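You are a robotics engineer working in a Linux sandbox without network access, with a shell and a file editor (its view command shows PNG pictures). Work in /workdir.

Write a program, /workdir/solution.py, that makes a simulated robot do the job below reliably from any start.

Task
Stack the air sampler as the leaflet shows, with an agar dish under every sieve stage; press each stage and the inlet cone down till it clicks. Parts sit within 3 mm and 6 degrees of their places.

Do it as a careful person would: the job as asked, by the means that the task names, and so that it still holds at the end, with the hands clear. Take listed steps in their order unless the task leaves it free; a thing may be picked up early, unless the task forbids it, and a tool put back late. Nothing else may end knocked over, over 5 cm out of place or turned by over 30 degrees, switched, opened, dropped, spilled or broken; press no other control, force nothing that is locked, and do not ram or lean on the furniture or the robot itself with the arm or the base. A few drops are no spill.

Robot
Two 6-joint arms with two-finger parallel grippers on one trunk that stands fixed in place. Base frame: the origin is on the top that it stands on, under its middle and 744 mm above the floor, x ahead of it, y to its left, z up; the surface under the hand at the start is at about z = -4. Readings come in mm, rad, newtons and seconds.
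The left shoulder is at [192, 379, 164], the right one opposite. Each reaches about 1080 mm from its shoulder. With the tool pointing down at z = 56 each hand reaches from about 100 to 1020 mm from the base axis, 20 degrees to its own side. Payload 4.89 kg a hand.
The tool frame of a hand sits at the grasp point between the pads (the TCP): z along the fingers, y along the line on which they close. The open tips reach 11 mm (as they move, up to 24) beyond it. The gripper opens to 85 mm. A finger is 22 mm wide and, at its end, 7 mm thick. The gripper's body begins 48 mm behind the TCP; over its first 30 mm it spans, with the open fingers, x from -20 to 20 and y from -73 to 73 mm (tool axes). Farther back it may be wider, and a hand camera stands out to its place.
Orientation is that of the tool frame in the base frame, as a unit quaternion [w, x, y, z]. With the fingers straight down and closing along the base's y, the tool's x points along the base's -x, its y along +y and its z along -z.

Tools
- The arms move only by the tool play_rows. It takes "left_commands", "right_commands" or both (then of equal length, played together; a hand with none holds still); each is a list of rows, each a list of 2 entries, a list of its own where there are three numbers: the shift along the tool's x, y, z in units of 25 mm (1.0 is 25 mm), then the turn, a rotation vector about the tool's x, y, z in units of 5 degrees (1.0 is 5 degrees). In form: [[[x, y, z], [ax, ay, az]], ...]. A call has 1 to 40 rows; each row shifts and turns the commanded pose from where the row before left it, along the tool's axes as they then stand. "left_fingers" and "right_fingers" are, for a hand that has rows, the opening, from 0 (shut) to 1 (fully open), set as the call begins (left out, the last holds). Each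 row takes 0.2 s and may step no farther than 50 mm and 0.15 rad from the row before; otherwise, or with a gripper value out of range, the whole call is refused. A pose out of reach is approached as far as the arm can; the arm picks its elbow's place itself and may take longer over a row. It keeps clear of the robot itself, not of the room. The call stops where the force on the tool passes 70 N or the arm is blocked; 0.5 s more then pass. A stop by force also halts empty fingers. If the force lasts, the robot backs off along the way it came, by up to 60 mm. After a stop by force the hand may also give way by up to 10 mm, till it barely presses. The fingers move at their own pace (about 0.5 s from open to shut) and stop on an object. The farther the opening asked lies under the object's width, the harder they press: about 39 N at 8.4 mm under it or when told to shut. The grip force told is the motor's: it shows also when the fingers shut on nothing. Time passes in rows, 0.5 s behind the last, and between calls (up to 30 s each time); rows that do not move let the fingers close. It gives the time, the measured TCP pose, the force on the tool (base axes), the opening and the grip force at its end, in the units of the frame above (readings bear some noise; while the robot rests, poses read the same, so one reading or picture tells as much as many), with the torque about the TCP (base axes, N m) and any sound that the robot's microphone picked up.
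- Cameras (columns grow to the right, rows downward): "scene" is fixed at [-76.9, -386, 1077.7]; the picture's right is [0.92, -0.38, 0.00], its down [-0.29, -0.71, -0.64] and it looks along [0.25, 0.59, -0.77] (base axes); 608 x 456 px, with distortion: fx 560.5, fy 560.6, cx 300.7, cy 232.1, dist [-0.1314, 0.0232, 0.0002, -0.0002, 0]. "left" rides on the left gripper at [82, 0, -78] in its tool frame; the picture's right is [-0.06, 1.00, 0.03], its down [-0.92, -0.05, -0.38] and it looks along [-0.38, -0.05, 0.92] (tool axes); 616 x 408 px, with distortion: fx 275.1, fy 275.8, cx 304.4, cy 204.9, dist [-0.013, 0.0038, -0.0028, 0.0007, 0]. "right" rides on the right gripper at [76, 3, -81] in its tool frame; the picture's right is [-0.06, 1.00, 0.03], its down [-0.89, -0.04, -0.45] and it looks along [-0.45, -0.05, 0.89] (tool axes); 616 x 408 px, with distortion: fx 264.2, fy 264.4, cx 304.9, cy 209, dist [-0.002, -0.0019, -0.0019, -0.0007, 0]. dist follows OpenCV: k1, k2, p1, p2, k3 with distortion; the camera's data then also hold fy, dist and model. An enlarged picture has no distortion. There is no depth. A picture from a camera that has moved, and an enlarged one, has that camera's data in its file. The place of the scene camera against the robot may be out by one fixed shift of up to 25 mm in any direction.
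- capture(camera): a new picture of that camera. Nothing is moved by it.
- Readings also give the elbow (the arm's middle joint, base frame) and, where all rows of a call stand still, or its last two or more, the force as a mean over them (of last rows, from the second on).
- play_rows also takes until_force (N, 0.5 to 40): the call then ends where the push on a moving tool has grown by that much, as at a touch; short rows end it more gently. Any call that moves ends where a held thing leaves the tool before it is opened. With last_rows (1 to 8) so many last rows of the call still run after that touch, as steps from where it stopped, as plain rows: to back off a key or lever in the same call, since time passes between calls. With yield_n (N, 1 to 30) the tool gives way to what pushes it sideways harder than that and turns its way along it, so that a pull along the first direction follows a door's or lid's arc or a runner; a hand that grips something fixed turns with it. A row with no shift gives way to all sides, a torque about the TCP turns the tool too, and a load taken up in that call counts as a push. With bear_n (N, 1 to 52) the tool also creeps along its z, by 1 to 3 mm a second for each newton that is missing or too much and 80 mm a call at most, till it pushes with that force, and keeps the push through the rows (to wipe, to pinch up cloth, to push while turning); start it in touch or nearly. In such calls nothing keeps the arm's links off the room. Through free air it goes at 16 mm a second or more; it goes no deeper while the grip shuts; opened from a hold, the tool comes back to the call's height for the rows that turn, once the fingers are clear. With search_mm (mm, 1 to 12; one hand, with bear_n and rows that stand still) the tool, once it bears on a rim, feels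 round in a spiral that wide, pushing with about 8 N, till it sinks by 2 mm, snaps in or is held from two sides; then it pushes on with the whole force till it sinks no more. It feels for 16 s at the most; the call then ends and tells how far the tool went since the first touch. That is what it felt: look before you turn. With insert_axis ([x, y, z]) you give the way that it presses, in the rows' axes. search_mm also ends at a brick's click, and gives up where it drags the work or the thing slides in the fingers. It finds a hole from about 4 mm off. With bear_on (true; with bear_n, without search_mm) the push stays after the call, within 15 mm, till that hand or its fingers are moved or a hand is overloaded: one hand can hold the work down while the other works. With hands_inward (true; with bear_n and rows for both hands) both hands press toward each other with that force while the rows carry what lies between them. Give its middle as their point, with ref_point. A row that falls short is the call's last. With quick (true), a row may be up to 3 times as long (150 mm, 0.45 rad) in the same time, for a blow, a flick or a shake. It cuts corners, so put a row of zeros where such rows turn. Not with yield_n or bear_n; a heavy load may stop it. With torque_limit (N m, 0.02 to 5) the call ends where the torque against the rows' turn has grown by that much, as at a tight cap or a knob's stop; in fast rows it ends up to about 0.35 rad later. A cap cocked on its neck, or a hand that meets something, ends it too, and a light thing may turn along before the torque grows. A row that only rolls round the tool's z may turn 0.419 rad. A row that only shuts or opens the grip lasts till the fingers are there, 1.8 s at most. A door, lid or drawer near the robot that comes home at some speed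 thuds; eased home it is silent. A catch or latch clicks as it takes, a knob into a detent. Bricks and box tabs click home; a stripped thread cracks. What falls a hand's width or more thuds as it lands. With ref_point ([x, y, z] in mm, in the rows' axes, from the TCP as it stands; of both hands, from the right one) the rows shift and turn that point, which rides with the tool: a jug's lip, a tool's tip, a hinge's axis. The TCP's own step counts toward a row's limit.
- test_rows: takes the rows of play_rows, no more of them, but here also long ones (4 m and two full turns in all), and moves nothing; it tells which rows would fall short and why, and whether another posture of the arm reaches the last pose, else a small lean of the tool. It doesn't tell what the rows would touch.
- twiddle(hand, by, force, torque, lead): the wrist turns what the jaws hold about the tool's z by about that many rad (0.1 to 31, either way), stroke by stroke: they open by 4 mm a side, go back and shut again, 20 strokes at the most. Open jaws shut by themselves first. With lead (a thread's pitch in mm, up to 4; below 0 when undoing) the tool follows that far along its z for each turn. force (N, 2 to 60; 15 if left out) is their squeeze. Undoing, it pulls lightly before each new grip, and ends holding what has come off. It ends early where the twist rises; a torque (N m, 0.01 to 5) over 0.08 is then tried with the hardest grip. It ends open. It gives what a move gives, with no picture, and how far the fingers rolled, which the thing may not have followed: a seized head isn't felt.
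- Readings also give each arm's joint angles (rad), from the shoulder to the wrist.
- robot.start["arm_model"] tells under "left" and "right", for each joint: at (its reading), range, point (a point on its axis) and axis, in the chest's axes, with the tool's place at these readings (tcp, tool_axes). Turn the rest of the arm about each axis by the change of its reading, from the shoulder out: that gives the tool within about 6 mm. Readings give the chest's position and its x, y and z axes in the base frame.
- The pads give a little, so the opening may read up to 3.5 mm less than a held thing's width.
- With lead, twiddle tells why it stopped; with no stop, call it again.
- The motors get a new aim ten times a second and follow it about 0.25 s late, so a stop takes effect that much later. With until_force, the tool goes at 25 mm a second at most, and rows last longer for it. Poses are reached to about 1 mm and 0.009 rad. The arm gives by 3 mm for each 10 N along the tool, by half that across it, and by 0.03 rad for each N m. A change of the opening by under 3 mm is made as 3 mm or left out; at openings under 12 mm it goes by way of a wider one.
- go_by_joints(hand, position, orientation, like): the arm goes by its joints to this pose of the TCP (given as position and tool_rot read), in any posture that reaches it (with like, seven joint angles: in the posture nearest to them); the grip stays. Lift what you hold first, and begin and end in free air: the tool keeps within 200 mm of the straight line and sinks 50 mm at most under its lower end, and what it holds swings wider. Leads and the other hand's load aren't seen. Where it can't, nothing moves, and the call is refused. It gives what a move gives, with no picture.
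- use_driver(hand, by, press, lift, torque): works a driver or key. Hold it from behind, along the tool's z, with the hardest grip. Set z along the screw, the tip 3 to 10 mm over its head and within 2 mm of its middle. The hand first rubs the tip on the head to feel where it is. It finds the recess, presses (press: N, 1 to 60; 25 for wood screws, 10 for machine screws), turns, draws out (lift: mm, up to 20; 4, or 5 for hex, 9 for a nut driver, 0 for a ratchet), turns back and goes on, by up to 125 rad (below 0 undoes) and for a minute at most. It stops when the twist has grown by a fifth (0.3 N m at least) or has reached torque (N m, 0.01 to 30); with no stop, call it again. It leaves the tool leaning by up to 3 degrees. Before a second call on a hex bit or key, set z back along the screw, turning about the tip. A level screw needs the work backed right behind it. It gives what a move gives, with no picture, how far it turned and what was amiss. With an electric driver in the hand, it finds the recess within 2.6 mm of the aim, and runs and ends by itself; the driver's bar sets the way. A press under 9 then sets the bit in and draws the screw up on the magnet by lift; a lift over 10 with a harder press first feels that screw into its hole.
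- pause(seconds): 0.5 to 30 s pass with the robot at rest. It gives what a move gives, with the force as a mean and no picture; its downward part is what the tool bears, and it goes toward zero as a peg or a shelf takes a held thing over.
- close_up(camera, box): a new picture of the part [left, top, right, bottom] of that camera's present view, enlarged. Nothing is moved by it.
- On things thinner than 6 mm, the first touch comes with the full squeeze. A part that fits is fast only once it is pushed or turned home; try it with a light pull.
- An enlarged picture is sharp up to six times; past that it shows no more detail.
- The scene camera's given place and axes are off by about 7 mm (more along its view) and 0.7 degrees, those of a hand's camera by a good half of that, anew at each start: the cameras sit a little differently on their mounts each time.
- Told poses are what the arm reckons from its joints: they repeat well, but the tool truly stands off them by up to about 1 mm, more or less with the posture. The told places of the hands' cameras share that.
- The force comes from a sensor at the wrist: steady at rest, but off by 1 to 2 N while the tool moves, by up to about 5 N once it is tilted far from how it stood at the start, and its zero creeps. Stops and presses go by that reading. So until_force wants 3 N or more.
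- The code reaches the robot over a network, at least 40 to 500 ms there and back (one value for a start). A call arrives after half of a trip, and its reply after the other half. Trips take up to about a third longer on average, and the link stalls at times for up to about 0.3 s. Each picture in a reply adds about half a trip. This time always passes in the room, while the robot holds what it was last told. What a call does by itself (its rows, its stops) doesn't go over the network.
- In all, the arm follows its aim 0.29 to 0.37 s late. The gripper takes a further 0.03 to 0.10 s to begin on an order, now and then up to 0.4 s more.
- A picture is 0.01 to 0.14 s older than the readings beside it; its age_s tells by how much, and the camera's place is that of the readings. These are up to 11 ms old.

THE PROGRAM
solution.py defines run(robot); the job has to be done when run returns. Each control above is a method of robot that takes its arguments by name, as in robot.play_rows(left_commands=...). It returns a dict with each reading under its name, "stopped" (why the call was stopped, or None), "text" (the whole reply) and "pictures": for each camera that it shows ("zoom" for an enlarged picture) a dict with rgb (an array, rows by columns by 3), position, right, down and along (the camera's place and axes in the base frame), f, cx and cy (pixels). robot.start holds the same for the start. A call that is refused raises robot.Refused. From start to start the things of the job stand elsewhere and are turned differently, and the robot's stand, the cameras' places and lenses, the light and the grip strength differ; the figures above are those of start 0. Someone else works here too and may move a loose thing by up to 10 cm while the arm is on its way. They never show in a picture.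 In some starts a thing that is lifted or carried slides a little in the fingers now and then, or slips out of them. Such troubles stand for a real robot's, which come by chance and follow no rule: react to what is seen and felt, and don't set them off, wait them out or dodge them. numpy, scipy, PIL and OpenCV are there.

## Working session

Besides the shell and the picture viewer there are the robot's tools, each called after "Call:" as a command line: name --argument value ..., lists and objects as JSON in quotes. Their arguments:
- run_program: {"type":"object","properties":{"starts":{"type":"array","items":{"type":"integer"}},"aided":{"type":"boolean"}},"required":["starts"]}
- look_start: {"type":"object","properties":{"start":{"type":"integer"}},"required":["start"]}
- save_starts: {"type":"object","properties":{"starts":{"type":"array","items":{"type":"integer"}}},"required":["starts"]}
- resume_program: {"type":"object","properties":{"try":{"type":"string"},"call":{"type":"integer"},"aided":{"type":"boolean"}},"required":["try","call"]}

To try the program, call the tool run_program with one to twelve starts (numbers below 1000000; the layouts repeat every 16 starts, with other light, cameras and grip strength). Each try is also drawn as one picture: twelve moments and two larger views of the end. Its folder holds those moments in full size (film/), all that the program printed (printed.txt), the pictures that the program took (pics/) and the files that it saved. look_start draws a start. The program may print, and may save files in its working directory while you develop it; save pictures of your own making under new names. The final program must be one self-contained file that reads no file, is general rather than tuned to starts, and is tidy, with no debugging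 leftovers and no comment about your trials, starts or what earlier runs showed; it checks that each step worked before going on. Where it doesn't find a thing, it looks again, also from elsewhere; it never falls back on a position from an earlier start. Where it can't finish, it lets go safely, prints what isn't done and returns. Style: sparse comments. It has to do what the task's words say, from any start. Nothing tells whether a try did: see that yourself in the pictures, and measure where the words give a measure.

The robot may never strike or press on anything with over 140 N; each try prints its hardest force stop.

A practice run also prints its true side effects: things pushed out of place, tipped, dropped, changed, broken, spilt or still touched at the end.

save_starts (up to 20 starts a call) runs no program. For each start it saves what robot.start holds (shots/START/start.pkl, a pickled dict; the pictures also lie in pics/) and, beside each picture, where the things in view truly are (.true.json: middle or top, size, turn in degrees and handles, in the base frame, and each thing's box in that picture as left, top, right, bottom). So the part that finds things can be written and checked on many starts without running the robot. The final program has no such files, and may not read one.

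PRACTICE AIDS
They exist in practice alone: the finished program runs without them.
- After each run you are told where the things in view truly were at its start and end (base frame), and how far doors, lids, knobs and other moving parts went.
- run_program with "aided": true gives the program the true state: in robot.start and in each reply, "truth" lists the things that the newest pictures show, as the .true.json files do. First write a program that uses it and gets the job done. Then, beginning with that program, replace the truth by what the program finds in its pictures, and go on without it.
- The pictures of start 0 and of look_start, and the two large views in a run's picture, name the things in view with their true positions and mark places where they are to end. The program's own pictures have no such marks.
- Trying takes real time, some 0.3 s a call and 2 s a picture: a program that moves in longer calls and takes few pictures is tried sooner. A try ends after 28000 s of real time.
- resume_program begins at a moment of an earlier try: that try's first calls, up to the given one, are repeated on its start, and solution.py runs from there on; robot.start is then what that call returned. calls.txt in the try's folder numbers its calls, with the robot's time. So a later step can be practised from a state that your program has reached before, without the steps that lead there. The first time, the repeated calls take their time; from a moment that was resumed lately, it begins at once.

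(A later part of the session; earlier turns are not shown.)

Call:
run_program --starts '[512,513,514,515,516,517,518,521,522,524,526,527]'

```text
start 512: the program ran to its end; ended at 717 s after 556 calls; force stops 0; side effects: none; picture: runs/040_start512/film.png
truly, at the start (base frame, mm): small agar dish middle [231.0, 171.0, 6.0], turned -31.0 degrees; small agar dish middle [234.0, 66.0, 6.0], turned -69.0 degrees; small agar dish middle [305.0, 161.0, 6.0], turned 96.0 degrees; small agar dish middle [285.0, 86.0, 6.0], turned -93.0 degrees; small agar dish middle [361.0, 152.0, 6.0], turned -155.0 degrees; small agar dish middle [352.0, 82.0, 6.0], turned -168.0 degrees; purple sieve stage middle [189.0, 688.0, 12.0], turned 115.0 degrees; blue sieve stage middle [391.0, 681.0, 12.0], turned -75.0 degrees; green sieve stage middle [294.0, 787.0, 12.0], turned 34.0 degrees; yellow sieve stage middle [299.0, 654.0, 12.0], turned 142.0 degrees; orange sieve stage middle [502.0, 780.0, 7.0], turned -148.0 degrees; red sieve stage middle [195.0, 756.0, 12.0], turned -115.0 degrees; inlet cone middle [439.0, 110.0, 26.0], turned -164.0 degrees; agar tray middle [321.0, 121.0, 3.0], turned -91.0 degrees; teal t-shirt middle [475.0, 1067.0, 45.0], its own corners (two of the hem, then the upper outer ends) [[320.0, 1013.0, 43.0], [315.0, 1105.0, 44.0], [414.0, 1164.0, 45.0], [425.0, 963.0, 44.0]], the middle of its top edge [291.0, 1057.0, 37.0], 28% lying open; folded teal t-shirt middle [461.0, 1062.0, 25.0], turned 94.0 degrees
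truly, at the end (base frame, mm): purple sieve stage middle [325.0, 450.0, 63.0], turned 86.0 degrees; blue sieve stage middle [325.0, 450.0, 82.0], turned -91.0 degrees; green sieve stage middle [325.0, 450.0, 101.0], turned -11.0 degrees; yellow sieve stage middle [325.0, 450.0, 121.0], turned 83.0 degrees; orange sieve stage middle [325.0, 450.0, 140.0], turned -178.0 degrees; red sieve stage middle [325.0, 450.0, 159.0], turned -175.0 degrees; inlet cone middle [325.0, 450.0, 193.0], turned -118.0 degrees; air sampler pump middle [325.0, 450.0, 26.0], turned -112.0 degrees; sampler leaflet middle [588.0, 483.0, 123.0], turned -86.0 degrees
The sampler is stacked.

start 513: the program ran to its end; ended at 656 s after 557 calls; force stops 0; side effects: none; picture: runs/040_start513/film.png
truly, at the start (base frame, mm): small agar dish middle [237.0, 140.0, 10.0], turned 151.0 degrees; small agar dish middle [238.0, 41.0, 10.0], turned -85.0 degrees; small agar dish middle [297.0, 162.0, 10.0], turned -134.0 degrees; small agar dish middle [308.0, 30.0, 10.0], turned -59.0 degrees; small agar dish middle [364.0, 165.0, 10.0], turned -112.0 degrees; small agar dish middle [360.0, 48.0, 10.0], turned -149.0 degrees; purple sieve stage middle [451.0, 681.0, 16.0], turned 176.0 degrees; blue sieve stage middle [289.0, 786.0, 16.0], turned 89.0 degrees; green sieve stage middle [359.0, 665.0, 16.0], turned 174.0 degrees; yellow sieve stage middle [372.0, 777.0, 16.0], turned 95.0 degrees; orange sieve stage middle [445.0, 779.0, 16.0], turned 9.0 degrees; red sieve stage middle [231.0, 665.0, 16.0], turned -16.0 degrees; inlet cone middle [430.0, 113.0, 32.0], turned -115.0 degrees; agar tray middle [331.0, 102.0, 7.0], turned -85.0 degrees; blue plug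 middle [545.0, -108.0, 7.0], turned 178.0 degrees; yellow plug middle [578.0, -109.0, 7.0], turned 178.0 degrees
truly, at the end (base frame, mm): small agar dish middle [383.0, 417.0, 64.0], turned -110.0 degrees; small agar dish middle [383.0, 418.0, 165.0], turned -90.0 degrees; purple sieve stage middle [383.0, 417.0, 70.0], turned 176.0 degrees; blue sieve stage middle [383.0, 417.0, 91.0], turned 88.0 degrees; green sieve stage middle [383.0, 417.0, 111.0], turned 144.0 degrees; yellow sieve stage middle [383.0, 417.0, 131.0], turned 94.0 degrees; orange sieve stage middle [383.0, 417.0, 151.0], turned -20.0 degrees; red sieve stage middle [383.0, 417.0, 171.0], turned -137.0 degrees; inlet cone middle [383.0, 417.0, 206.0], turned -54.0 degrees; air sampler pump middle [383.0, 417.0, 31.0], turned -84.0 degrees; sampler leaflet middle [642.0, 367.0, 133.0], turned -89.0 degrees
The sampler is stacked.

start 514: the program ran to its end; ended at 865 s after 732 calls; force stops 0; side effects: none; picture: runs/040_start514/film.png
truly, at the start (base frame, mm): small agar dish middle [212.0, 87.0, 8.0], turned -93.0 degrees; small agar dish middle [222.0, -12.0, 8.0], turned -11.0 degrees; small agar dish middle [294.0, 120.0, 8.0], turned -179.0 degrees; small agar dish middle [285.0, 29.0, 8.0], turned 57.0 degrees; small agar dish middle [383.0, 86.0, 8.0], turned 146.0 degrees; small agar dish middle [343.0, -11.0, 8.0], turned 82.0 degrees; purple sieve stage middle [308.0, 658.0, 14.0], turned -89.0 degrees; blue sieve stage middle [503.0, 627.0, 14.0], turned 122.0 degrees; green sieve stage middle [402.0, 641.0, 14.0], turned 147.0 degrees; yellow sieve stage middle [483.0, 545.0, 14.0], turned -164.0 degrees; orange sieve stage middle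 [376.0, 575.0, 14.0], turned 178.0 degrees; red sieve stage middle [252.0, 593.0, 14.0], turned -133.0 degrees; inlet cone middle [439.0, 62.0, 28.0], turned -100.0 degrees; agar tray middle [318.0, 51.0, 5.0], turned -89.0 degrees; air sampler pump middle [396.0, 334.0, 27.0], turned -101.0 degrees; sieve tray middle [375.0, 613.0, 5.0], turned -100.0 degrees
truly, at the end (base frame, mm): purple sieve stage middle [396.0, 334.0, 64.0], turned -133.0 degrees; blue sieve stage middle [396.0, 334.0, 82.0], turned 152.0 degrees; green sieve stage middle [396.0, 334.0, 101.0], turned 117.0 degrees; yellow sieve stage middle [396.0, 334.0, 119.0], turned -152.0 degrees; orange sieve stage middle [396.0, 334.0, 138.0], turned 147.0 degrees; red sieve stage middle [396.0, 334.0, 157.0], turned -112.0 degrees; inlet cone middle [396.0, 334.0, 189.0], turned -86.0 degrees; air sampler pump middle [396.0, 334.0, 27.0], turned -101.0 degrees; sampler leaflet middle [619.0, 199.0, 121.0], turned -84.0 degrees; fermenter controller middle [507.0, -570.0, 66.0], turned 94.0 degrees; blue plug middle [482.0, -783.0, 6.0], turned 176.0 degrees
Trouble: stopped in row 1 (left hand): the held thing left the tool; the commanded pose is now the measured one.
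Trouble: there is no clear way.
Trouble: the stage is not where it was.
The sampler is stacked.

start 515: the program ran to its end; ended at 789 s after 698 calls; force stops 0; side effects: none; picture: runs/040_start515/film.png
truly, at the start (base frame, mm): small agar dish middle [145.0, 177.0, 3.0], turned 102.0 degrees; small agar dish middle [154.0, 65.0, 3.0], turned -55.0 degrees; small agar dish middle [232.0, 173.0, 3.0], turned 144.0 degrees; small agar dish middle [244.0, 106.0, 3.0], turned 34.0 degrees; small agar dish middle [315.0, 197.0, 3.0], turned 22.0 degrees; small agar dish middle [335.0, 79.0, 3.0], turned 159.0 degrees; purple sieve stage middle [235.0, 716.0, 9.0], turned 110.0 degrees; blue sieve stage middle [233.0, 832.0, 9.0], turned -151.0 degrees; green sieve stage middle [124.0, 801.0, 9.0], turned -14.0 degrees; yellow sieve stage middle [92.0, 692.0, 9.0], turned 131.0 degrees; orange sieve stage middle [341.0, 714.0, 9.0], turned -77.0 degrees; red sieve stage middle [328.0, 875.0, 9.0], turned 2.0 degrees; inlet cone middle [388.0, 177.0, 25.0], turned -69.0 degrees; blue plug middle [534.0, 1.0, 0.0], turned -173.0 degrees; yellow plug middle [566.0, 5.0, 0.0], turned -173.0 degrees; red plug middle [599.0, 9.0, 0.0], turned -173.0 degrees
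truly, at the end (base frame, mm): small agar dish middle [308.0, 489.0, 159.0], turned -167.0 degrees; purple sieve stage middle [308.0, 489.0, 64.0], turned 76.0 degrees; blue sieve stage middle [308.0, 489.0, 84.0], turned 166.0 degrees; green sieve stage middle [308.0, 489.0, 104.0], turned -16.0 degrees; yellow sieve stage middle [308.0, 489.0, 125.0], turned -4.0 degrees; orange sieve stage middle [308.0, 489.0, 145.0], turned -106.0 degrees; red sieve stage middle [308.0, 489.0, 165.0], turned -38.0 degrees; inlet cone middle [308.0, 489.0, 201.0], turned -10.0 degrees; air sampler pump middle [308.0, 489.0, 25.0], turned -84.0 degrees; sampler leaflet middle [575.0, 531.0, 127.0], turned -84.0 degrees
Trouble: stopped in row 3 (left hand): the held thing left the tool; the commanded pose is now the measured one.
Trouble: the dish is not where it was.
Trouble: stopped in row 3 (left hand): the held thing left the tool; the commanded pose is now the measured one.
The sampler is stacked.

start 516: the program ran to its end; ended at 1297 s after 1108 calls; force stops 0; side effects: none; picture: runs/040_start516/film.png
truly, at the start (base frame, mm): small agar dish middle [178.0, 210.0, 8.0], turned 43.0 degrees; small agar dish middle [182.0, 108.0, 8.0], turned -150.0 degrees; small agar dish middle [233.0, 213.0, 8.0], turned -134.0 degrees; small agar dish middle [248.0, 119.0, 8.0], turned 5.0 degrees; small agar dish middle [332.0, 214.0, 8.0], turned 102.0 degrees; small agar dish middle [335.0, 113.0, 8.0], turned -126.0 degrees; purple sieve stage middle [188.0, 675.0, 14.0], turned -23.0 degrees; blue sieve stage middle [326.0, 802.0, 14.0], turned -54.0 degrees; green sieve stage middle [212.0, 800.0, 14.0], turned 128.0 degrees; yellow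 sieve stage middle [322.0, 689.0, 14.0], turned -140.0 degrees; orange sieve stage middle [524.0, 749.0, 10.0], turned -100.0 degrees; red sieve stage middle [391.0, 673.0, 14.0], turned 7.0 degrees; inlet cone middle [396.0, 137.0, 28.0], turned -82.0 degrees; red plug middle [571.0, -74.0, 6.0], turned 179.0 degrees; yellow plug middle [531.0, -73.0, 6.0], turned 179.0 degrees; white plug middle [597.0, -74.0, 6.0], turned 179.0 degrees
truly, at the end (base frame, mm): small agar dish middle [334.0, 444.0, 155.0], turned 119.0 degrees; purple sieve stage middle [334.0, 445.0, 65.0], turned -83.0 degrees; blue sieve stage middle [334.0, 445.0, 84.0], turned -98.0 degrees; green sieve stage middle [334.0, 445.0, 103.0], turned 68.0 degrees; yellow sieve stage middle [334.0, 445.0, 122.0], turned -125.0 degrees; orange sieve stage middle [334.0, 445.0, 141.0], turned -59.0 degrees; red sieve stage middle [596.0, 610.0, 10.0], turned -86.0 degrees; inlet cone middle [396.0, 137.0, 28.0], turned -82.0 degrees; sampler leaflet middle [600.0, 322.0, 124.0], turned -88.0 degrees; air sampler pump middle [334.0, 445.0, 28.0], turned -76.0 degrees; sieve tray middle [299.0, 746.0, 5.0], turned -93.0 degrees; fermenter controller middle [455.0, -490.0, 67.0], turned 97.0 degrees; blue plug middle [484.0, -672.0, 6.0], turned 179.0 degrees
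Trouble: stopped in row 1 (left hand): the held thing left the tool; the commanded pose is now the measured one.
Trouble: stopped in row 3 (left hand): the held thing left the tool; the commanded pose is now the measured one.
Trouble: stopped in row 5 (left hand): the held thing left the tool; the commanded pose is now the measured one.
Trouble: this stage is not the red one.
Trouble: this stage is not the red one.
Trouble: a stage lay upside down.
Trouble: there is no clear way.
Trouble: there is no clear way.
Trouble: there is no clear way.
Trouble: there is no clear way.
Trouble: there is no clear way.
Trouble: there is no clear way.
Trouble: there is no clear way.
Trouble: there is no clear way.
Stopped, as a step keeps failing. Not stacked: red, cone.

start 517: the program ran to its end; ended at 627 s after 539 calls; force stops 0; side effects: none; picture: runs/040_start517/film.png
truly, at the start (base frame, mm): small agar dish middle [211.0, 143.0, 8.0], turned 161.0 degrees; small agar dish middle [249.0, 40.0, 8.0], turned -53.0 degrees; small agar dish middle [331.0, 147.0, 8.0], turned 98.0 degrees; small agar dish middle [332.0, 55.0, 8.0], turned -102.0 degrees; small agar dish middle [393.0, 140.0, 8.0], turned 23.0 degrees; small agar dish middle [414.0, 67.0, 8.0], turned -56.0 degrees; purple sieve stage middle [198.0, 775.0, 14.0], turned -123.0 degrees; blue sieve stage middle [289.0, 677.0, 14.0], turned 128.0 degrees; green sieve stage middle [219.0, 700.0, 14.0], turned 174.0 degrees; yellow sieve stage middle [281.0, 790.0, 14.0], turned 139.0 degrees; orange sieve stage middle [545.0, 717.0, 10.0], turned 131.0 degrees; red sieve stage middle [422.0, 702.0, 14.0], turned -50.0 degrees; inlet cone middle [472.0, 98.0, 30.0], turned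 67.0 degrees; agar tray middle [348.0, 102.0, 5.0], turned -85.0 degrees; blue plug middle [564.0, -59.0, 5.0], turned -175.0 degrees; yellow plug middle [597.0, -57.0, 5.0], turned -175.0 degrees
truly, at the end (base frame, mm): small agar dish middle [356.0, 442.0, 104.0], turned 128.0 degrees; small agar dish middle [357.0, 443.0, 164.0], turned 109.0 degrees; purple sieve stage middle [356.0, 442.0, 69.0], turned 131.0 degrees; blue sieve stage middle [356.0, 442.0, 89.0], turned 23.0 degrees; green sieve stage middle [356.0, 442.0, 110.0], turned 114.0 degrees; yellow sieve stage middle [356.0, 442.0, 130.0], turned 93.0 degrees; orange sieve stage middle [356.0, 442.0, 150.0], turned 101.0 degrees; red sieve stage middle [356.0, 442.0, 171.0], turned -35.0 degrees; inlet cone middle [356.0, 442.0, 207.0], turned 111.0 degrees; air sampler pump middle [356.0, 442.0, 29.0], turned -98.0 degrees; sampler leaflet middle [616.0, 434.0, 132.0], turned -88.0 degrees
The sampler is stacked.

start 518: the program ran to its end; ended at 863 s after 725 calls; force stops 0; side effects: none; picture: runs/040_start518/film.png
truly, at the start (base frame, mm): small agar dish middle [131.0, 187.0, 8.0], turned -28.0 degrees; small agar dish middle [129.0, 73.0, 8.0], turned -119.0 degrees; small agar dish middle [213.0, 188.0, 8.0], turned -167.0 degrees; small agar dish middle [235.0, 54.0, 8.0], turned -85.0 degrees; small agar dish middle [309.0, 186.0, 8.0], turned -104.0 degrees; small agar dish middle [299.0, 86.0, 8.0], turned -9.0 degrees; purple sieve stage middle [243.0, 770.0, 13.0], turned -40.0 degrees; blue sieve stage middle [321.0, 746.0, 13.0], turned 150.0 degrees; green sieve stage middle [253.0, 650.0, 13.0], turned -75.0 degrees; yellow sieve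 stage middle [364.0, 683.0, 13.0], turned -124.0 degrees; orange sieve stage middle [152.0, 747.0, 13.0], turned -37.0 degrees; red sieve stage middle [149.0, 623.0, 13.0], turned -13.0 degrees; inlet cone middle [352.0, 114.0, 27.0], turned 28.0 degrees; teal t-shirt middle [431.0, 1039.0, 47.0], its own corners (two of the hem, then the upper outer ends) [[276.0, 985.0, 45.0], [270.0, 1076.0, 46.0], [369.0, 1136.0, 47.0], [381.0, 935.0, 46.0]], the middle of its top edge [247.0, 1028.0, 38.0], 28% lying open; blue plug middle [496.0, -84.0, 5.0], turned -177.0 degrees; yellow plug middle [529.0, -82.0, 5.0], turned -177.0 degrees
truly, at the end (base frame, mm): small agar dish middle [307.0, 408.0, 149.0], turned 76.0 degrees; purple sieve stage middle [307.0, 408.0, 62.0], turned -130.0 degrees; blue sieve stage middle [307.0, 408.0, 81.0], turned 90.0 degrees; green sieve stage middle [307.0, 408.0, 99.0], turned -75.0 degrees; yellow sieve stage middle [307.0, 408.0, 118.0], turned 176.0 degrees; orange sieve stage middle [308.0, 408.0, 136.0], turned -112.0 degrees; red sieve stage middle [308.0, 408.0, 155.0], turned -148.0 degrees; inlet cone middle [308.0, 408.0, 188.0], turned 88.0 degrees; air sampler pump middle [307.0, 408.0, 26.0], turned -68.0 degrees; sampler leaflet middle [572.0, 339.0, 120.0], turned -90.0 degrees
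Trouble: the stage is not where it was.
The sampler is stacked.

start 521: the program ran to its end; ended at 904 s after 1038 calls; force stops 0; side effects: none; picture: runs/040_start521/film.png
truly, at the start (base frame, mm): small agar dish middle [201.0, -307.0, 1.0], turned -26.0 degrees; small agar dish middle [258.0, -291.0, 1.0], turned -80.0 degrees; small agar dish middle [279.0, -427.0, 1.0], turned 138.0 degrees; small agar dish middle [357.0, -292.0, 1.0], turned 65.0 degrees; small agar dish middle [359.0, -414.0, 1.0], turned -176.0 degrees; purple sieve stage middle [331.0, 297.0, 7.0], turned -112.0 degrees; blue sieve stage middle [315.0, 200.0, 7.0], turned 44.0 degrees; green sieve stage middle [397.0, 199.0, 7.0], turned 85.0 degrees; yellow sieve stage middle [203.0, 196.0, 7.0], turned -151.0 degrees; orange sieve stage middle [215.0, 326.0, 7.0], turned 53.0 degrees; red sieve stage middle [438.0, 280.0, 7.0], turned 126.0 degrees; inlet cone middle [420.0, -365.0, 22.0], turned 113.0 degrees; sampler leaflet middle [611.0, -17.0, 122.0], turned -91.0 degrees; blue plug middle [550.0, -515.0, -2.0], turned -177.0 degrees; yellow plug middle [581.0, -514.0, -2.0], turned -177.0 degrees; red plug middle [616.0, -512.0, -2.0], turned -177.0 degrees
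truly, at the end (base frame, mm): small agar dish middle [354.0, -19.0, 134.0], turned -12.0 degrees; small agar dish middle [354.0, -18.0, 154.0], turned -76.0 degrees; purple sieve stage middle [354.0, -19.0, 61.0], turned -128.0 degrees; blue sieve stage middle [354.0, -19.0, 80.0], turned 44.0 degrees; green sieve stage middle [354.0, -19.0, 100.0], turned 84.0 degrees; yellow sieve stage middle [354.0, -19.0, 120.0], turned -106.0 degrees; orange sieve stage middle [354.0, -19.0, 140.0], turned -144.0 degrees; red sieve stage middle [354.0, -19.0, 160.0], turned 170.0 degrees; inlet cone middle [354.0, -19.0, 195.0], turned 158.0 degrees; air sampler pump middle [354.0, -19.0, 22.0], turned -91.0 degrees; sampler leaflet middle [611.0, -17.0, 122.0], turned -91.0 degrees; teal t-shirt middle [493.0, 608.0, 41.0], its own corners (two of the hem, then the upper outer ends) [[338.0, 555.0, 38.0], [333.0, 647.0, 40.0], [433.0, 705.0, 40.0], [443.0, 505.0, 40.0]], the middle of its top edge [309.0, 599.0, 32.0], 28% lying open; folded teal t-shirt middle [479.0, 603.0, 20.0], turned 94.0 degrees
The sampler is stacked.

start 522: the program ran to its end; ended at 773 s after 570 calls; force stops 0; side effects: none; picture: runs/040_start522/film.png
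truly, at the start (base frame, mm): small agar dish middle [213.0, 96.0, 10.0], turned -110.0 degrees; small agar dish middle [194.0, 0.0, 10.0], turned 157.0 degrees; small agar dish middle [282.0, 118.0, 10.0], turned 2.0 degrees; small agar dish middle [295.0, -4.0, 10.0], turned -20.0 degrees; small agar dish middle [383.0, 114.0, 10.0], turned 61.0 degrees; small agar dish middle [352.0, -11.0, 10.0], turned -110.0 degrees; purple sieve stage middle [299.0, 674.0, 16.0], turned 137.0 degrees; blue sieve stage middle [400.0, 652.0, 16.0], turned -5.0 degrees; green sieve stage middle [645.0, 721.0, 12.0], turned -44.0 degrees; yellow sieve stage middle [310.0, 772.0, 16.0], turned 135.0 degrees; orange sieve stage middle [515.0, 704.0, 16.0], turned -72.0 degrees; red sieve stage middle [402.0, 747.0, 16.0], turned 36.0 degrees; inlet cone middle [409.0, 51.0, 31.0], turned 29.0 degrees; sieve tray middle [391.0, 705.0, 7.0], turned -100.0 degrees; yellow plug middle [528.0, -136.0, 7.0], turned 173.0 degrees; blue plug middle [496.0, -132.0, 7.0], turned 173.0 degrees
truly, at the end (base frame, mm): yellow sieve stage middle [373.0, 389.0, 126.0], turned 134.0 degrees; orange sieve stage middle [373.0, 389.0, 146.0], turned -58.0 degrees; red sieve stage middle [373.0, 389.0, 165.0], turned -9.0 degrees; inlet cone middle [373.0, 389.0, 200.0], turned 74.0 degrees; air sampler pump middle [373.0, 389.0, 30.0], turned -112.0 degrees; fermenter controller middle [383.0, -530.0, 66.0], turned 54.0 degrees; blue plug middle [427.0, -728.0, 7.0], turned 173.0 degrees; sampler leaflet middle [660.0, 413.0, 129.0], turned -99.0 degrees; yellow plug middle [457.0, -731.0, 7.0], turned 173.0 degrees; red plug middle [492.0, -736.0, 7.0], turned 173.0 degrees
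Trouble: stopped in row 3 (left hand): the held thing left the tool; the commanded pose is now the measured one.
The sampler is stacked.

start 524: the program ran to its end; ended at 731 s after 779 calls; force stops 0; side effects: none; picture: runs/040_start524/film.png
truly, at the start (base frame, mm): small agar dish middle [427.0, -216.0, 2.0], turned 118.0 degrees; small agar dish middle [346.0, -157.0, 2.0], turned -105.0 degrees; small agar dish middle [361.0, -252.0, 2.0], turned -170.0 degrees; small agar dish middle [292.0, -212.0, 2.0], turned -131.0 degrees; small agar dish middle [298.0, -328.0, 2.0], turned -101.0 degrees; small agar dish middle [245.0, -272.0, 2.0], turned 17.0 degrees; purple sieve stage middle [857.0, -624.0, 8.0], turned 130.0 degrees; blue sieve stage middle [695.0, -651.0, 8.0], turned -133.0 degrees; green sieve stage middle [787.0, -713.0, 8.0], turned 95.0 degrees; yellow sieve stage middle [651.0, -731.0, 8.0], turned 43.0 degrees; orange sieve stage middle [727.0, -799.0, 8.0], turned 73.0 degrees; red sieve stage middle [778.0, -566.0, 8.0], turned -149.0 degrees; inlet cone middle [245.0, -348.0, 22.0], turned 113.0 degrees; sampler leaflet middle [286.0, -630.0, 115.0], turned 132.0 degrees; air sampler pump middle [511.0, -497.0, 22.0], turned 128.0 degrees; sieve tray middle [736.0, -696.0, 0.0], turned 142.0 degrees
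truly, at the end (base frame, mm): purple sieve stage middle [511.0, -497.0, 58.0], turned 55.0 degrees; blue sieve stage middle [511.0, -497.0, 76.0], turned -133.0 degrees; green sieve stage middle [511.0, -497.0, 95.0], turned 95.0 degrees; yellow sieve stage middle [511.0, -497.0, 113.0], turned 59.0 degrees; orange sieve stage middle [511.0, -497.0, 132.0], turned 89.0 degrees; red sieve stage middle [511.0, -497.0, 150.0], turned 136.0 degrees; inlet cone middle [511.0, -497.0, 183.0], turned 69.0 degrees; air sampler pump middle [511.0, -497.0, 22.0], turned 128.0 degrees; sampler leaflet middle [286.0, -630.0, 115.0], turned 132.0 degrees
The sampler is stacked.

start 526: the program ran to its end; ended at 1049 s after 1062 calls; force stops 0; side effects: none; picture: runs/040_start526/film.png
truly, at the start (base frame, mm): small agar dish middle [203.0, -190.0, 6.0], turned -135.0 degrees; small agar dish middle [196.0, -285.0, 6.0], turned -26.0 degrees; small agar dish middle [268.0, -183.0, 6.0], turned -25.0 degrees; small agar dish middle [294.0, -274.0, 6.0], turned -48.0 degrees; small agar dish middle [383.0, -192.0, 6.0], turned -88.0 degrees; small agar dish middle [383.0, -307.0, 6.0], turned -51.0 degrees; purple sieve stage middle [240.0, 317.0, 11.0], turned 128.0 degrees; blue sieve stage middle [392.0, 321.0, 11.0], turned 137.0 degrees; green sieve stage middle [297.0, 410.0, 11.0], turned 146.0 degrees; yellow sieve stage middle [220.0, 384.0, 11.0], turned -141.0 degrees; orange sieve stage middle [313.0, 344.0, 11.0], turned -97.0 degrees; red sieve stage middle [407.0, 410.0, 11.0], turned 14.0 degrees; inlet cone middle [428.0, -240.0, 25.0], turned -157.0 degrees; sampler leaflet middle [622.0, 137.0, 120.0], turned -89.0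 degrees; air sampler pump middle [377.0, 88.0, 25.0], turned -76.0 degrees; red plug middle [641.0, -408.0, 3.0], turned -176.0 degrees
truly, at the end (base frame, mm): small agar dish middle [377.0, 88.0, 150.0], turned 19.0 degrees; small agar dish middle [378.0, 87.0, 112.0], turned -41.0 degrees; small agar dish middle [377.0, 88.0, 131.0], turned -6.0 degrees; purple sieve stage middle [377.0, 87.0, 62.0], turned -142.0 degrees; blue sieve stage middle [377.0, 87.0, 80.0], turned 167.0 degrees; green sieve stage middle [377.0, 87.0, 99.0], turned 135.0 degrees; yellow sieve stage middle [377.0, 87.0, 118.0], turned -78.0 degrees; orange sieve stage middle [377.0, 87.0, 137.0], turned -142.0 degrees; red sieve stage middle [377.0, 87.0, 156.0], turned -31.0 degrees; inlet cone middle [377.0, 87.0, 189.0], turned -156.0 degrees; air sampler pump middle [377.0, 88.0, 25.0], turned -76.0 degrees; sampler leaflet middle [622.0, 137.0, 120.0], turned -89.0 degrees
Trouble: stopped in row 6 (left hand): the held thing left the tool; the commanded pose is now the measured one.
The sampler is stacked.

start 527: the program ran to its end; ended at 1088 s after 974 calls; force stops 0; side effects: none; picture: runs/040_start527/film.png
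truly, at the start (base frame, mm): small agar dish middle [204.0, -421.0, 8.0], turned 171.0 degrees; small agar dish middle [199.0, -517.0, 8.0], turned 37.0 degrees; small agar dish middle [269.0, -403.0, 8.0], turned 81.0 degrees; small agar dish middle [320.0, -508.0, 8.0], turned -27.0 degrees; small agar dish middle [380.0, -392.0, 8.0], turned -5.0 degrees; small agar dish middle [404.0, -495.0, 8.0], turned 14.0 degrees; purple sieve stage middle [219.0, 271.0, 14.0], turned 84.0 degrees; blue sieve stage middle [193.0, 178.0, 14.0], turned -48.0 degrees; green sieve stage middle [321.0, 217.0, 14.0], turned -166.0 degrees; yellow sieve stage middle [420.0, 175.0, 14.0], turned -110.0 degrees; orange sieve stage middle [315.0, 134.0, 14.0], turned -157.0 degrees; red sieve stage middle [439.0, 109.0, 14.0], turned 58.0 degrees; inlet cone middle [442.0, -437.0, 29.0], turned 8.0 degrees; sampler leaflet middle [625.0, -87.0, 129.0], turned -83.0 degrees; air sampler pump middle [352.0, -129.0, 29.0], turned -92.0 degrees
truly, at the end (base frame, mm): small agar dish middle [352.0, -128.0, 160.0], turned -161.0 degrees; purple sieve stage middle [352.0, -129.0, 67.0], turned 99.0 degrees; blue sieve stage middle [352.0, -129.0, 87.0], turned 26.0 degrees; green sieve stage middle [352.0, -129.0, 107.0], turned -92.0 degrees; yellow sieve stage middle [352.0, -129.0, 126.0], turned -155.0 degrees; orange sieve stage middle [352.0, -129.0, 146.0], turned 174.0 degrees; red sieve stage middle [352.0, -129.0, 166.0], turned 107.0 degrees; inlet cone middle [352.0, -129.0, 201.0], turned 58.0 degrees; air sampler pump middle [352.0, -129.0, 29.0], turned -92.0 degrees; sampler leaflet middle [625.0, -87.0, 129.0], turned -83.0 degrees
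Trouble: stopped in row 3 (right hand): the held thing left the tool; the commanded pose is now the measured one.
Trouble: stopped in row 3 (right hand): the held thing left the tool; the commanded pose is now the measured one.
Trouble: the stage is not gripped squarely.
The sampler is stacked.
```

```bash
cd /workdir && ls runs/040_start516 && tail -60 runs/040_start516/calls.txt | cut -c1-220; ls runs/040_start516/pics | tail -8
```

```text
calls.txt
film
film.png
pics
printed.txt
solution.py
1049 1222.8 s play_rows
1050 1223.0 s close_up
1051 1223.5 s test_rows
1052 1224.8 s play_rows
1053 1226.0 s play_rows
1054 1231.0 s play_rows
1055 1232.0 s play_rows
1056 1234.1 s play_rows
1057 1235.9 s play_rows
1058 1236.0 s test_rows
1059 1237.4 s play_rows
1060 1237.8 s test_rows
1061 1238.0 s test_rows
1062 1239.0 s play_rows
1063 1244.4 s play_rows
1064 1245.8 s play_rows
1065 1247.5 s play_rows
1066 1247.7 s test_rows
1067 1249.3 s play_rows
1068 1249.6 s test_rows
1069 1252.0 s play_rows
1070 1252.2 s capture
1071 1252.4 s test_rows
1072 1254.9 s play_rows
1073 1255.1 s capture
1074 1255.3 s test_rows
1075 1256.5 s play_rows
1076 1256.8 s capture
1077 1258.5 s test_rows
1078 1260.5 s play_rows
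1079 1260.7 s capture
1080 1261.0 s test_rows
1081 1262.3 s play_rows
1082 1262.5 s capture
1083 1263.0 s test_rows
1084 1263.6 s test_rows
1085 1263.9 s test_rows
1086 1265.2 s play_rows
1087 1265.4 s test_rows
1088 1269.0 s play_rows
1089 1269.2 s close_up
1090 1269.8 s test_rows
1091 1271.1 s play_rows
1092 1272.3 s play_rows
1093 1277.5 s play_rows
1094 1278.5 s play_rows
1095 1280.5 s play_rows
1096 1282.3 s play_rows
1097 1282.5 s test_rows
1098 1283.9 s play_rows
1099 1284.3 s test_rows
1100 1284.5 s test_rows
1101 1285.5 s play_rows
1102 1291.0 s play_rows
1103 1292.4 s play_rows
1104 1294.0 s play_rows
1105 1294.2 s test_rows
1106 1295.8 s play_rows
1107 1296.1 s test_rows
1108 1297.1 s play_rows
978_left.json
978_left.png
981_left.json
981_left.png
984_left.json
984_left.png
991_zoom.json
991_zoom.png
```

View /workdir/runs/040_start516/film.png

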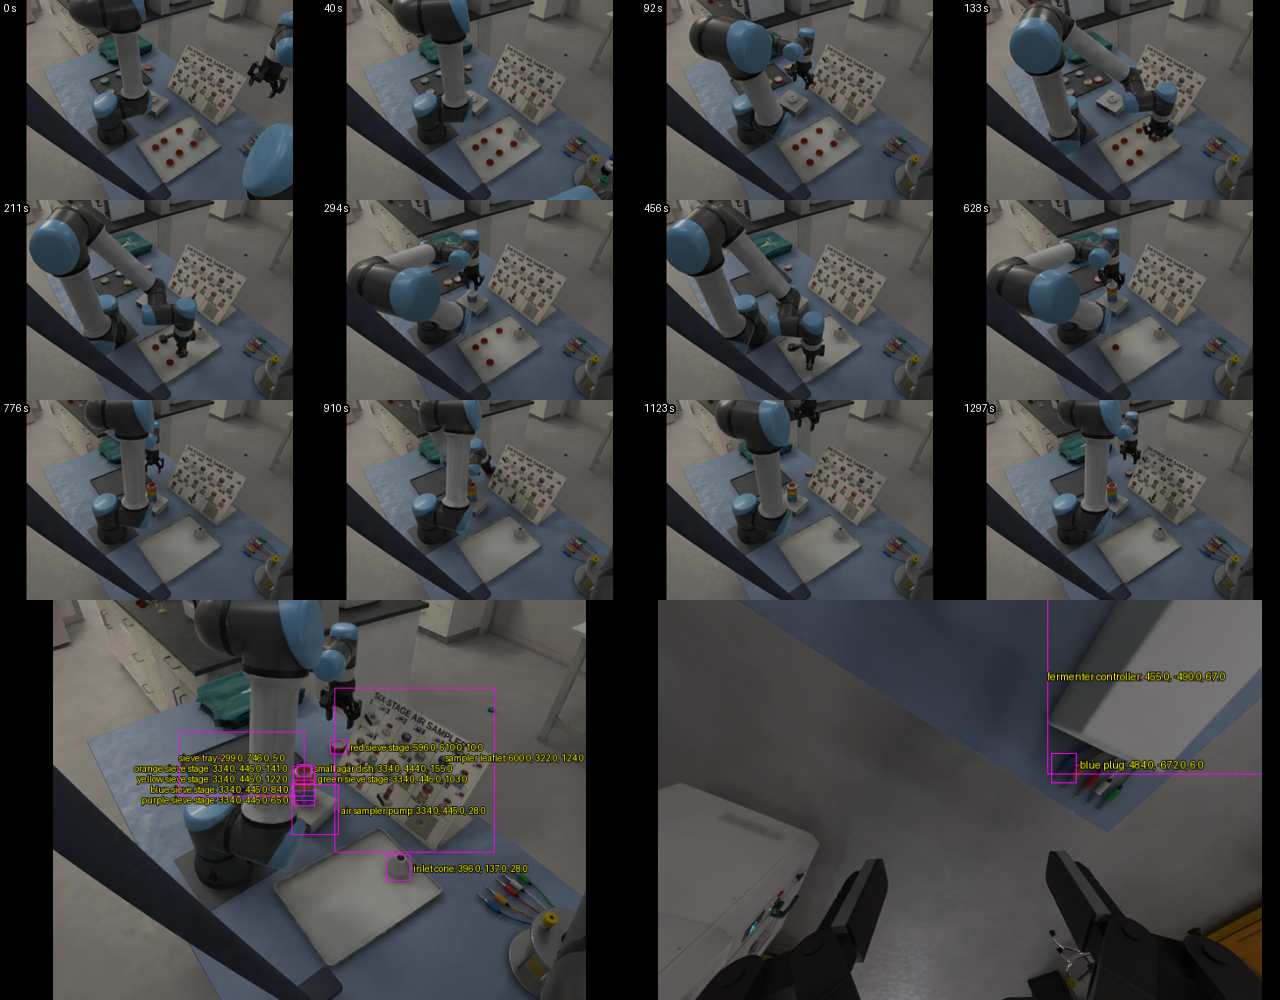

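```bash
cd /workdir && cat src/z_map.py; ls runs/040_start516/pics | sort -n | grep json | head -30 | tr '\n' ' '; echo; ls runs/040_start516/pics | sort -n | grep json | tail -70 | tr '\n' ' '; cat runs/040_start516/pics/1089_zoom.json; cat runs/040_start516/pics/1082_left.json; ls shots | head -40 | tr '\n' ' '
```

```text
def run(robot):
    import re
    j=Job(robot)
    for a in j.arms: a.move(at_height(a.tool,HIGH))
    for a in sorted(j.arms, key=lambda arm: -arm.inward * arm.bearing(arm.tool)): a.move(a.rest(0.0))
    a=j.arms[1];a.fingers(54)
    p=Thing(DISH,np.zeros(3));ds=np.arange(220,70,-5.)
    for tilt in(-.5,-.3,0,.3,.45,.55,.67,.8,1.0):
        for k in (range(-4,5) if tilt>0 else (-10,-8,-6,6,8,10) if tilt<0 else range(-9,10,3)):
            yaw=k*np.pi/12;out=[];mod=[]
            for h in(0,20,40):
                P=np.array([raised(j.grasp_pose(p,np.array([a.base[0]+d,a.base[1],-4]),yaw,tilt),h) for d in ds])
                far=P[0]+[120,0,100,0,0]
                pre=a.path([far,P[0]],120,.45)[-10:]
                try: r=robot.test_rows(right_commands=a.rows(np.r_[pre,P]))
                except robot.Refused: out.append(None);continue
                m=re.search(r'fall short: row (\d+)',r['text'])
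                i=int(m[1])-1-len(pre) if m else len(ds)
                out.append(int(ds[i-1]) if i>0 else 999)
                g=[a.own_gap(q[None],54) for q in P];mod.append(int(g[i-1]) if i>0 else None)
            log('LIM',tilt,round(yaw,2),out,mod)
000_left.json 000_right.json 000_scene.json 001_left.json 002_right.json 011_left.json 014_left.json 020_right.json 023_right.json 029_left.json 033_left.json 037_left.json 040_left.json 044_left.json 047_left.json 051_left.json 054_left.json 058_left.json 061_left.json 065_left.json 068_left.json 074_zoom.json 077_zoom.json 081_zoom.json 085_zoom.json 089_zoom.json 092_zoom.json 096_zoom.json 111_zoom.json 115_zoom.json 
643_zoom.json 647_zoom.json 666_zoom.json 670_zoom.json 680_zoom.json 698_zoom.json 703_zoom.json 708_zoom.json 724_left.json 727_left.json 733_zoom.json 742_left.json 745_left.json 750_zoom.json 759_left.json 762_left.json 765_left.json 768_left.json 775_zoom.json 798_zoom.json 805_left.json 808_left.json 815_zoom.json 836_zoom.json 864_left.json 867_left.json 870_left.json 875_zoom.json 879_zoom.json 898_left.json 901_left.json 904_left.json 909_zoom.json 913_zoom.json 932_left.json 935_left.json 938_left.json 941_left.json 944_left.json 951_zoom.json 971_left.json 975_left.json 978_left.json 981_left.json 984_left.json 991_zoom.json 1011_left.json 1014_left.json 1017_left.json 1020_left.json 1024_left.json 1031_zoom.json 1051_left.json 1054_left.json 1057_left.json 1060_left.json 1063_left.json 1070_zoom.json 1091_left.json 1094_left.json 1097_left.json 1100_left.json 1103_left.json 1110_zoom.json 1131_left.json 1134_left.json 1137_left.json 1140_left.json 1143_left.json 1150_zoom.json 0 1 10 11 12 13 14 15 16 17 18 19 2 20 21 22 23 24 25 26 27 28 29 3 30 31 4 44 47 5 6 60 63 7 8 9 cat: runs/040_start516/pics/1089_zoom.json: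 No such file or directory
cat: runs/040_start516/pics/1082_left.json: No such file or directory
```

Call:
save_starts --starts '[516]'

```text
shots/516: start.pkl, pics/000_scene.true.json, pics/000_right.true.json, pics/000_left.true.json
```

```bash
cd /workdir && cat runs/040_start516/pics/1150_zoom.json; echo; cat runs/040_start516/pics/011_left.json; echo; cat runs/040_start516/pics/001_left.json; sed -n 1,70p src/z_dev.py
```

```text
{"position": [589.6, 606.2, 163.6], "right": [-0.2325, 0.9715, 0.0465], "down": [0.8997, 0.1967, 0.3897], "along": [0.3695, 0.1325, -0.9198], "f": 493.3, "cx": 329.6, "cy": 428.5, "age_s": 0.049}
{"position": [349.8, 391.5, 468.2], "right": [0.028, 0.9981, 0.0541], "down": [0.931, -0.0458, 0.3622], "along": [0.364, 0.0403, -0.9305], "f": 238.2, "cx": 298.2, "cy": 204.7, "fy": 238.8, "dist": [-0.0349, 0.0176, -0.0014, 0.0003, 0], "model": "radial", "age_s": 0.023}
{"position": [276.7, 895.5, 366.6], "right": [0.0202, 0.9982, 0.0558], "down": [0.8683, -0.0453, 0.494], "along": [0.4956, 0.0385, -0.8677], "f": 238.2, "cx": 298.2, "cy": 204.7, "fy": 238.8, "dist": [-0.0349, 0.0176, -0.0014, 0.0003, 0], "model": "radial", "age_s": 0.051}
import pickle,sys,time,inspect
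np.set_printoptions(precision=2,suppress=True,linewidth=200,legacy='1.25')
LOG=open('dev.txt','w',buffering=1); PICS=[]
def log(*a): LOG.write(' '.join(map(str,a))+'\n')
PF=open('pics.pkl','wb')
def keep(w,v):
    PICS.append(0);pickle.dump((w,{**v.__dict__,'rgb':cv2.imencode('.png',v.rgb.astype(np.uint8),[cv2.IMWRITE_PNG_COMPRESSION,1])[1]}),PF);PF.flush()
def who(): return '<'.join(f.function for f in inspect.stack(0)[2:7] if f.function not in('w','persist','run','_run','add_next','<module>'))
def hook(o,n,after):
    f=getattr(o,n) if o else globals()[n]
    def w(*a,**k):
        try: r=f(*a,**k)
        except Retry as e: log('!!',n,e); raise
        after(r,*a,**k); return r
    setattr(o,n,w) if o else globals().__setitem__(n,w)
hook(Arm,'play',lambda r,a,rows,opening=None,**k: log(f"  {r['time']:.0f}",a.side[0],who(),len(rows),k or'',a.tool,'F',a.read('wrist_force'),'w',a.width,a.read('grasp_force'),(r['stopped']or'')[:200].replace('the force on the tool changed by as much as was asked','touch'),r.get('heard','')))
for n in('capture','zoom'): hook(Arm,n,lambda v,*a: keep(who(),v))
hook(None,'trace',lambda r,v,k,g,s: log('TRACE',len(PICS)-1,k.name,g,r[0],round(r[1],3),np.round(appraise(v,k,r[0]),2)))
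hook(None,'spot_twice',lambda r,p,k,l: log(' spot',len(PICS)-2,k.name,[(int(t.foot[0]),int(t.foot[1]),round(float(t.score),2)) for t in r]))
hook(Bench,'search',lambda r,*a: log('SEARCH',[(t.name,int(t.foot[0]),int(t.foot[1]),round(float(t.score),2),int(t.hue)) for t in r]))
hook(Bench,'measure',lambda r,j,a,t: log('MEAS',t.name,r[0],'UPTURNED'*bool(t.upturned)))
hook(Bench,'bare_place',lambda r,*a: log('BARE',r))
hook(Bench,'approach',lambda r,j,a,p,*x,**k: log('APPR',a.side,p.name,r and r[1]))
hook(Bench,'calibrate',lambda r,j,a,t,d: log('CAL',a.side,round(r,4),a.correction*[1,1,1,100,100,100],t.foot))
hook(Job,'feel_rim',lambda r,j,o,d=0: log('RIM',round(r,2),'over',round(j.builder.tool[2]-o[2],2)))
hook(Job,'rim_round',lambda r,j,v,d: log('ROUND',r,(d-r)[:2]))
hook(Job,'pick',lambda r,j,*a: (log('HOLD',r),setattr(j,'hold',r)))
hook(Job,'straddle',lambda r,j,a,p,g,h: log('FLOOR',p.name,round(p.foot[2],2),round(a.tool[2]-g[2],2)))
hook(None,'whole_board',lambda r,*a: log('BOARD',len(r) and (r.mean(0),r[:,2].max().round(),norm(r[0]-r[-28]).round())))
def reaches(a,stops):
    try: r=a.robot.test_rows(**{f"{a.side}_commands": a.rows(a.path(stops, 120, 0.45))})
    except a.robot.Refused as e: log('  NOREACH',a.side[0],who(),'refused',str(e)[:100]);return False
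    if any('short' in k for k in r): log('  NOREACH',a.side[0],who(),len(stops),stops[-1],r["text"].replace("\n"," ")[28:200]);return False
    return True
Arm.reaches=reaches
def limit(r,a,*x,**k):
    if r['time']>LIMIT: sys.exit('too long')
LIMIT=3000
hook(Arm,'play',limit)
_run=run
def run(robot):
    t=time.time()
    try: _run(robot)
    finally:
        log('REAL',time.time()-t)
def held(r,j,p): j.builder.zoom(j.builder.tool[:3]-15*UP,40)
hook(Job,'find_seat',held)
TOLD=set()
def capture(a):
    r=a.robot.capture(camera=a.side)
    T=r.get('truth',[]);T=T.get('things',[]) if isinstance(T,dict) else T
    for t in T:
        if any(k in t['name'] for k in('dish','stage','cone')) and t.get('tilt',0)>2 or 'sampler leaflet' in t['name']:
            k=(t['name'],tuple(t['centre']),t['tilt'])
            if k not in TOLD: TOLD.add(k);log('TRUE',*k)
    v=View(r["pictures"][a.side],a.correction);keep('wide'+who(),v);return v
Arm.capture=capture
print=lambda *a:log('PRINT',*a)
hook(None,'side_outline',lambda r,*a: log('SIDE',len(PICS)-1,a[1].name,a[2],r))
hook(Bench,'changed_places',lambda r,*a: log('CHANGED',np.array(r)[:,:2].round().tolist()))
def routed(r,j,a,g):
    if not r: return log('NOROUTE',who(),a.tool,g)
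    sc=cKDTree(np.r_[j.scenery,[-1000*UP]]); m=j.gaps(a,a.path(r,10,.1),sc).min(); e=j.gaps(a,[a.tool,g],sc).min()
    if m<14: log('TIGHTWAY',who(),round(m,1),round(e,1),a.tool,g)
hook(Bench,'route',routed)
```

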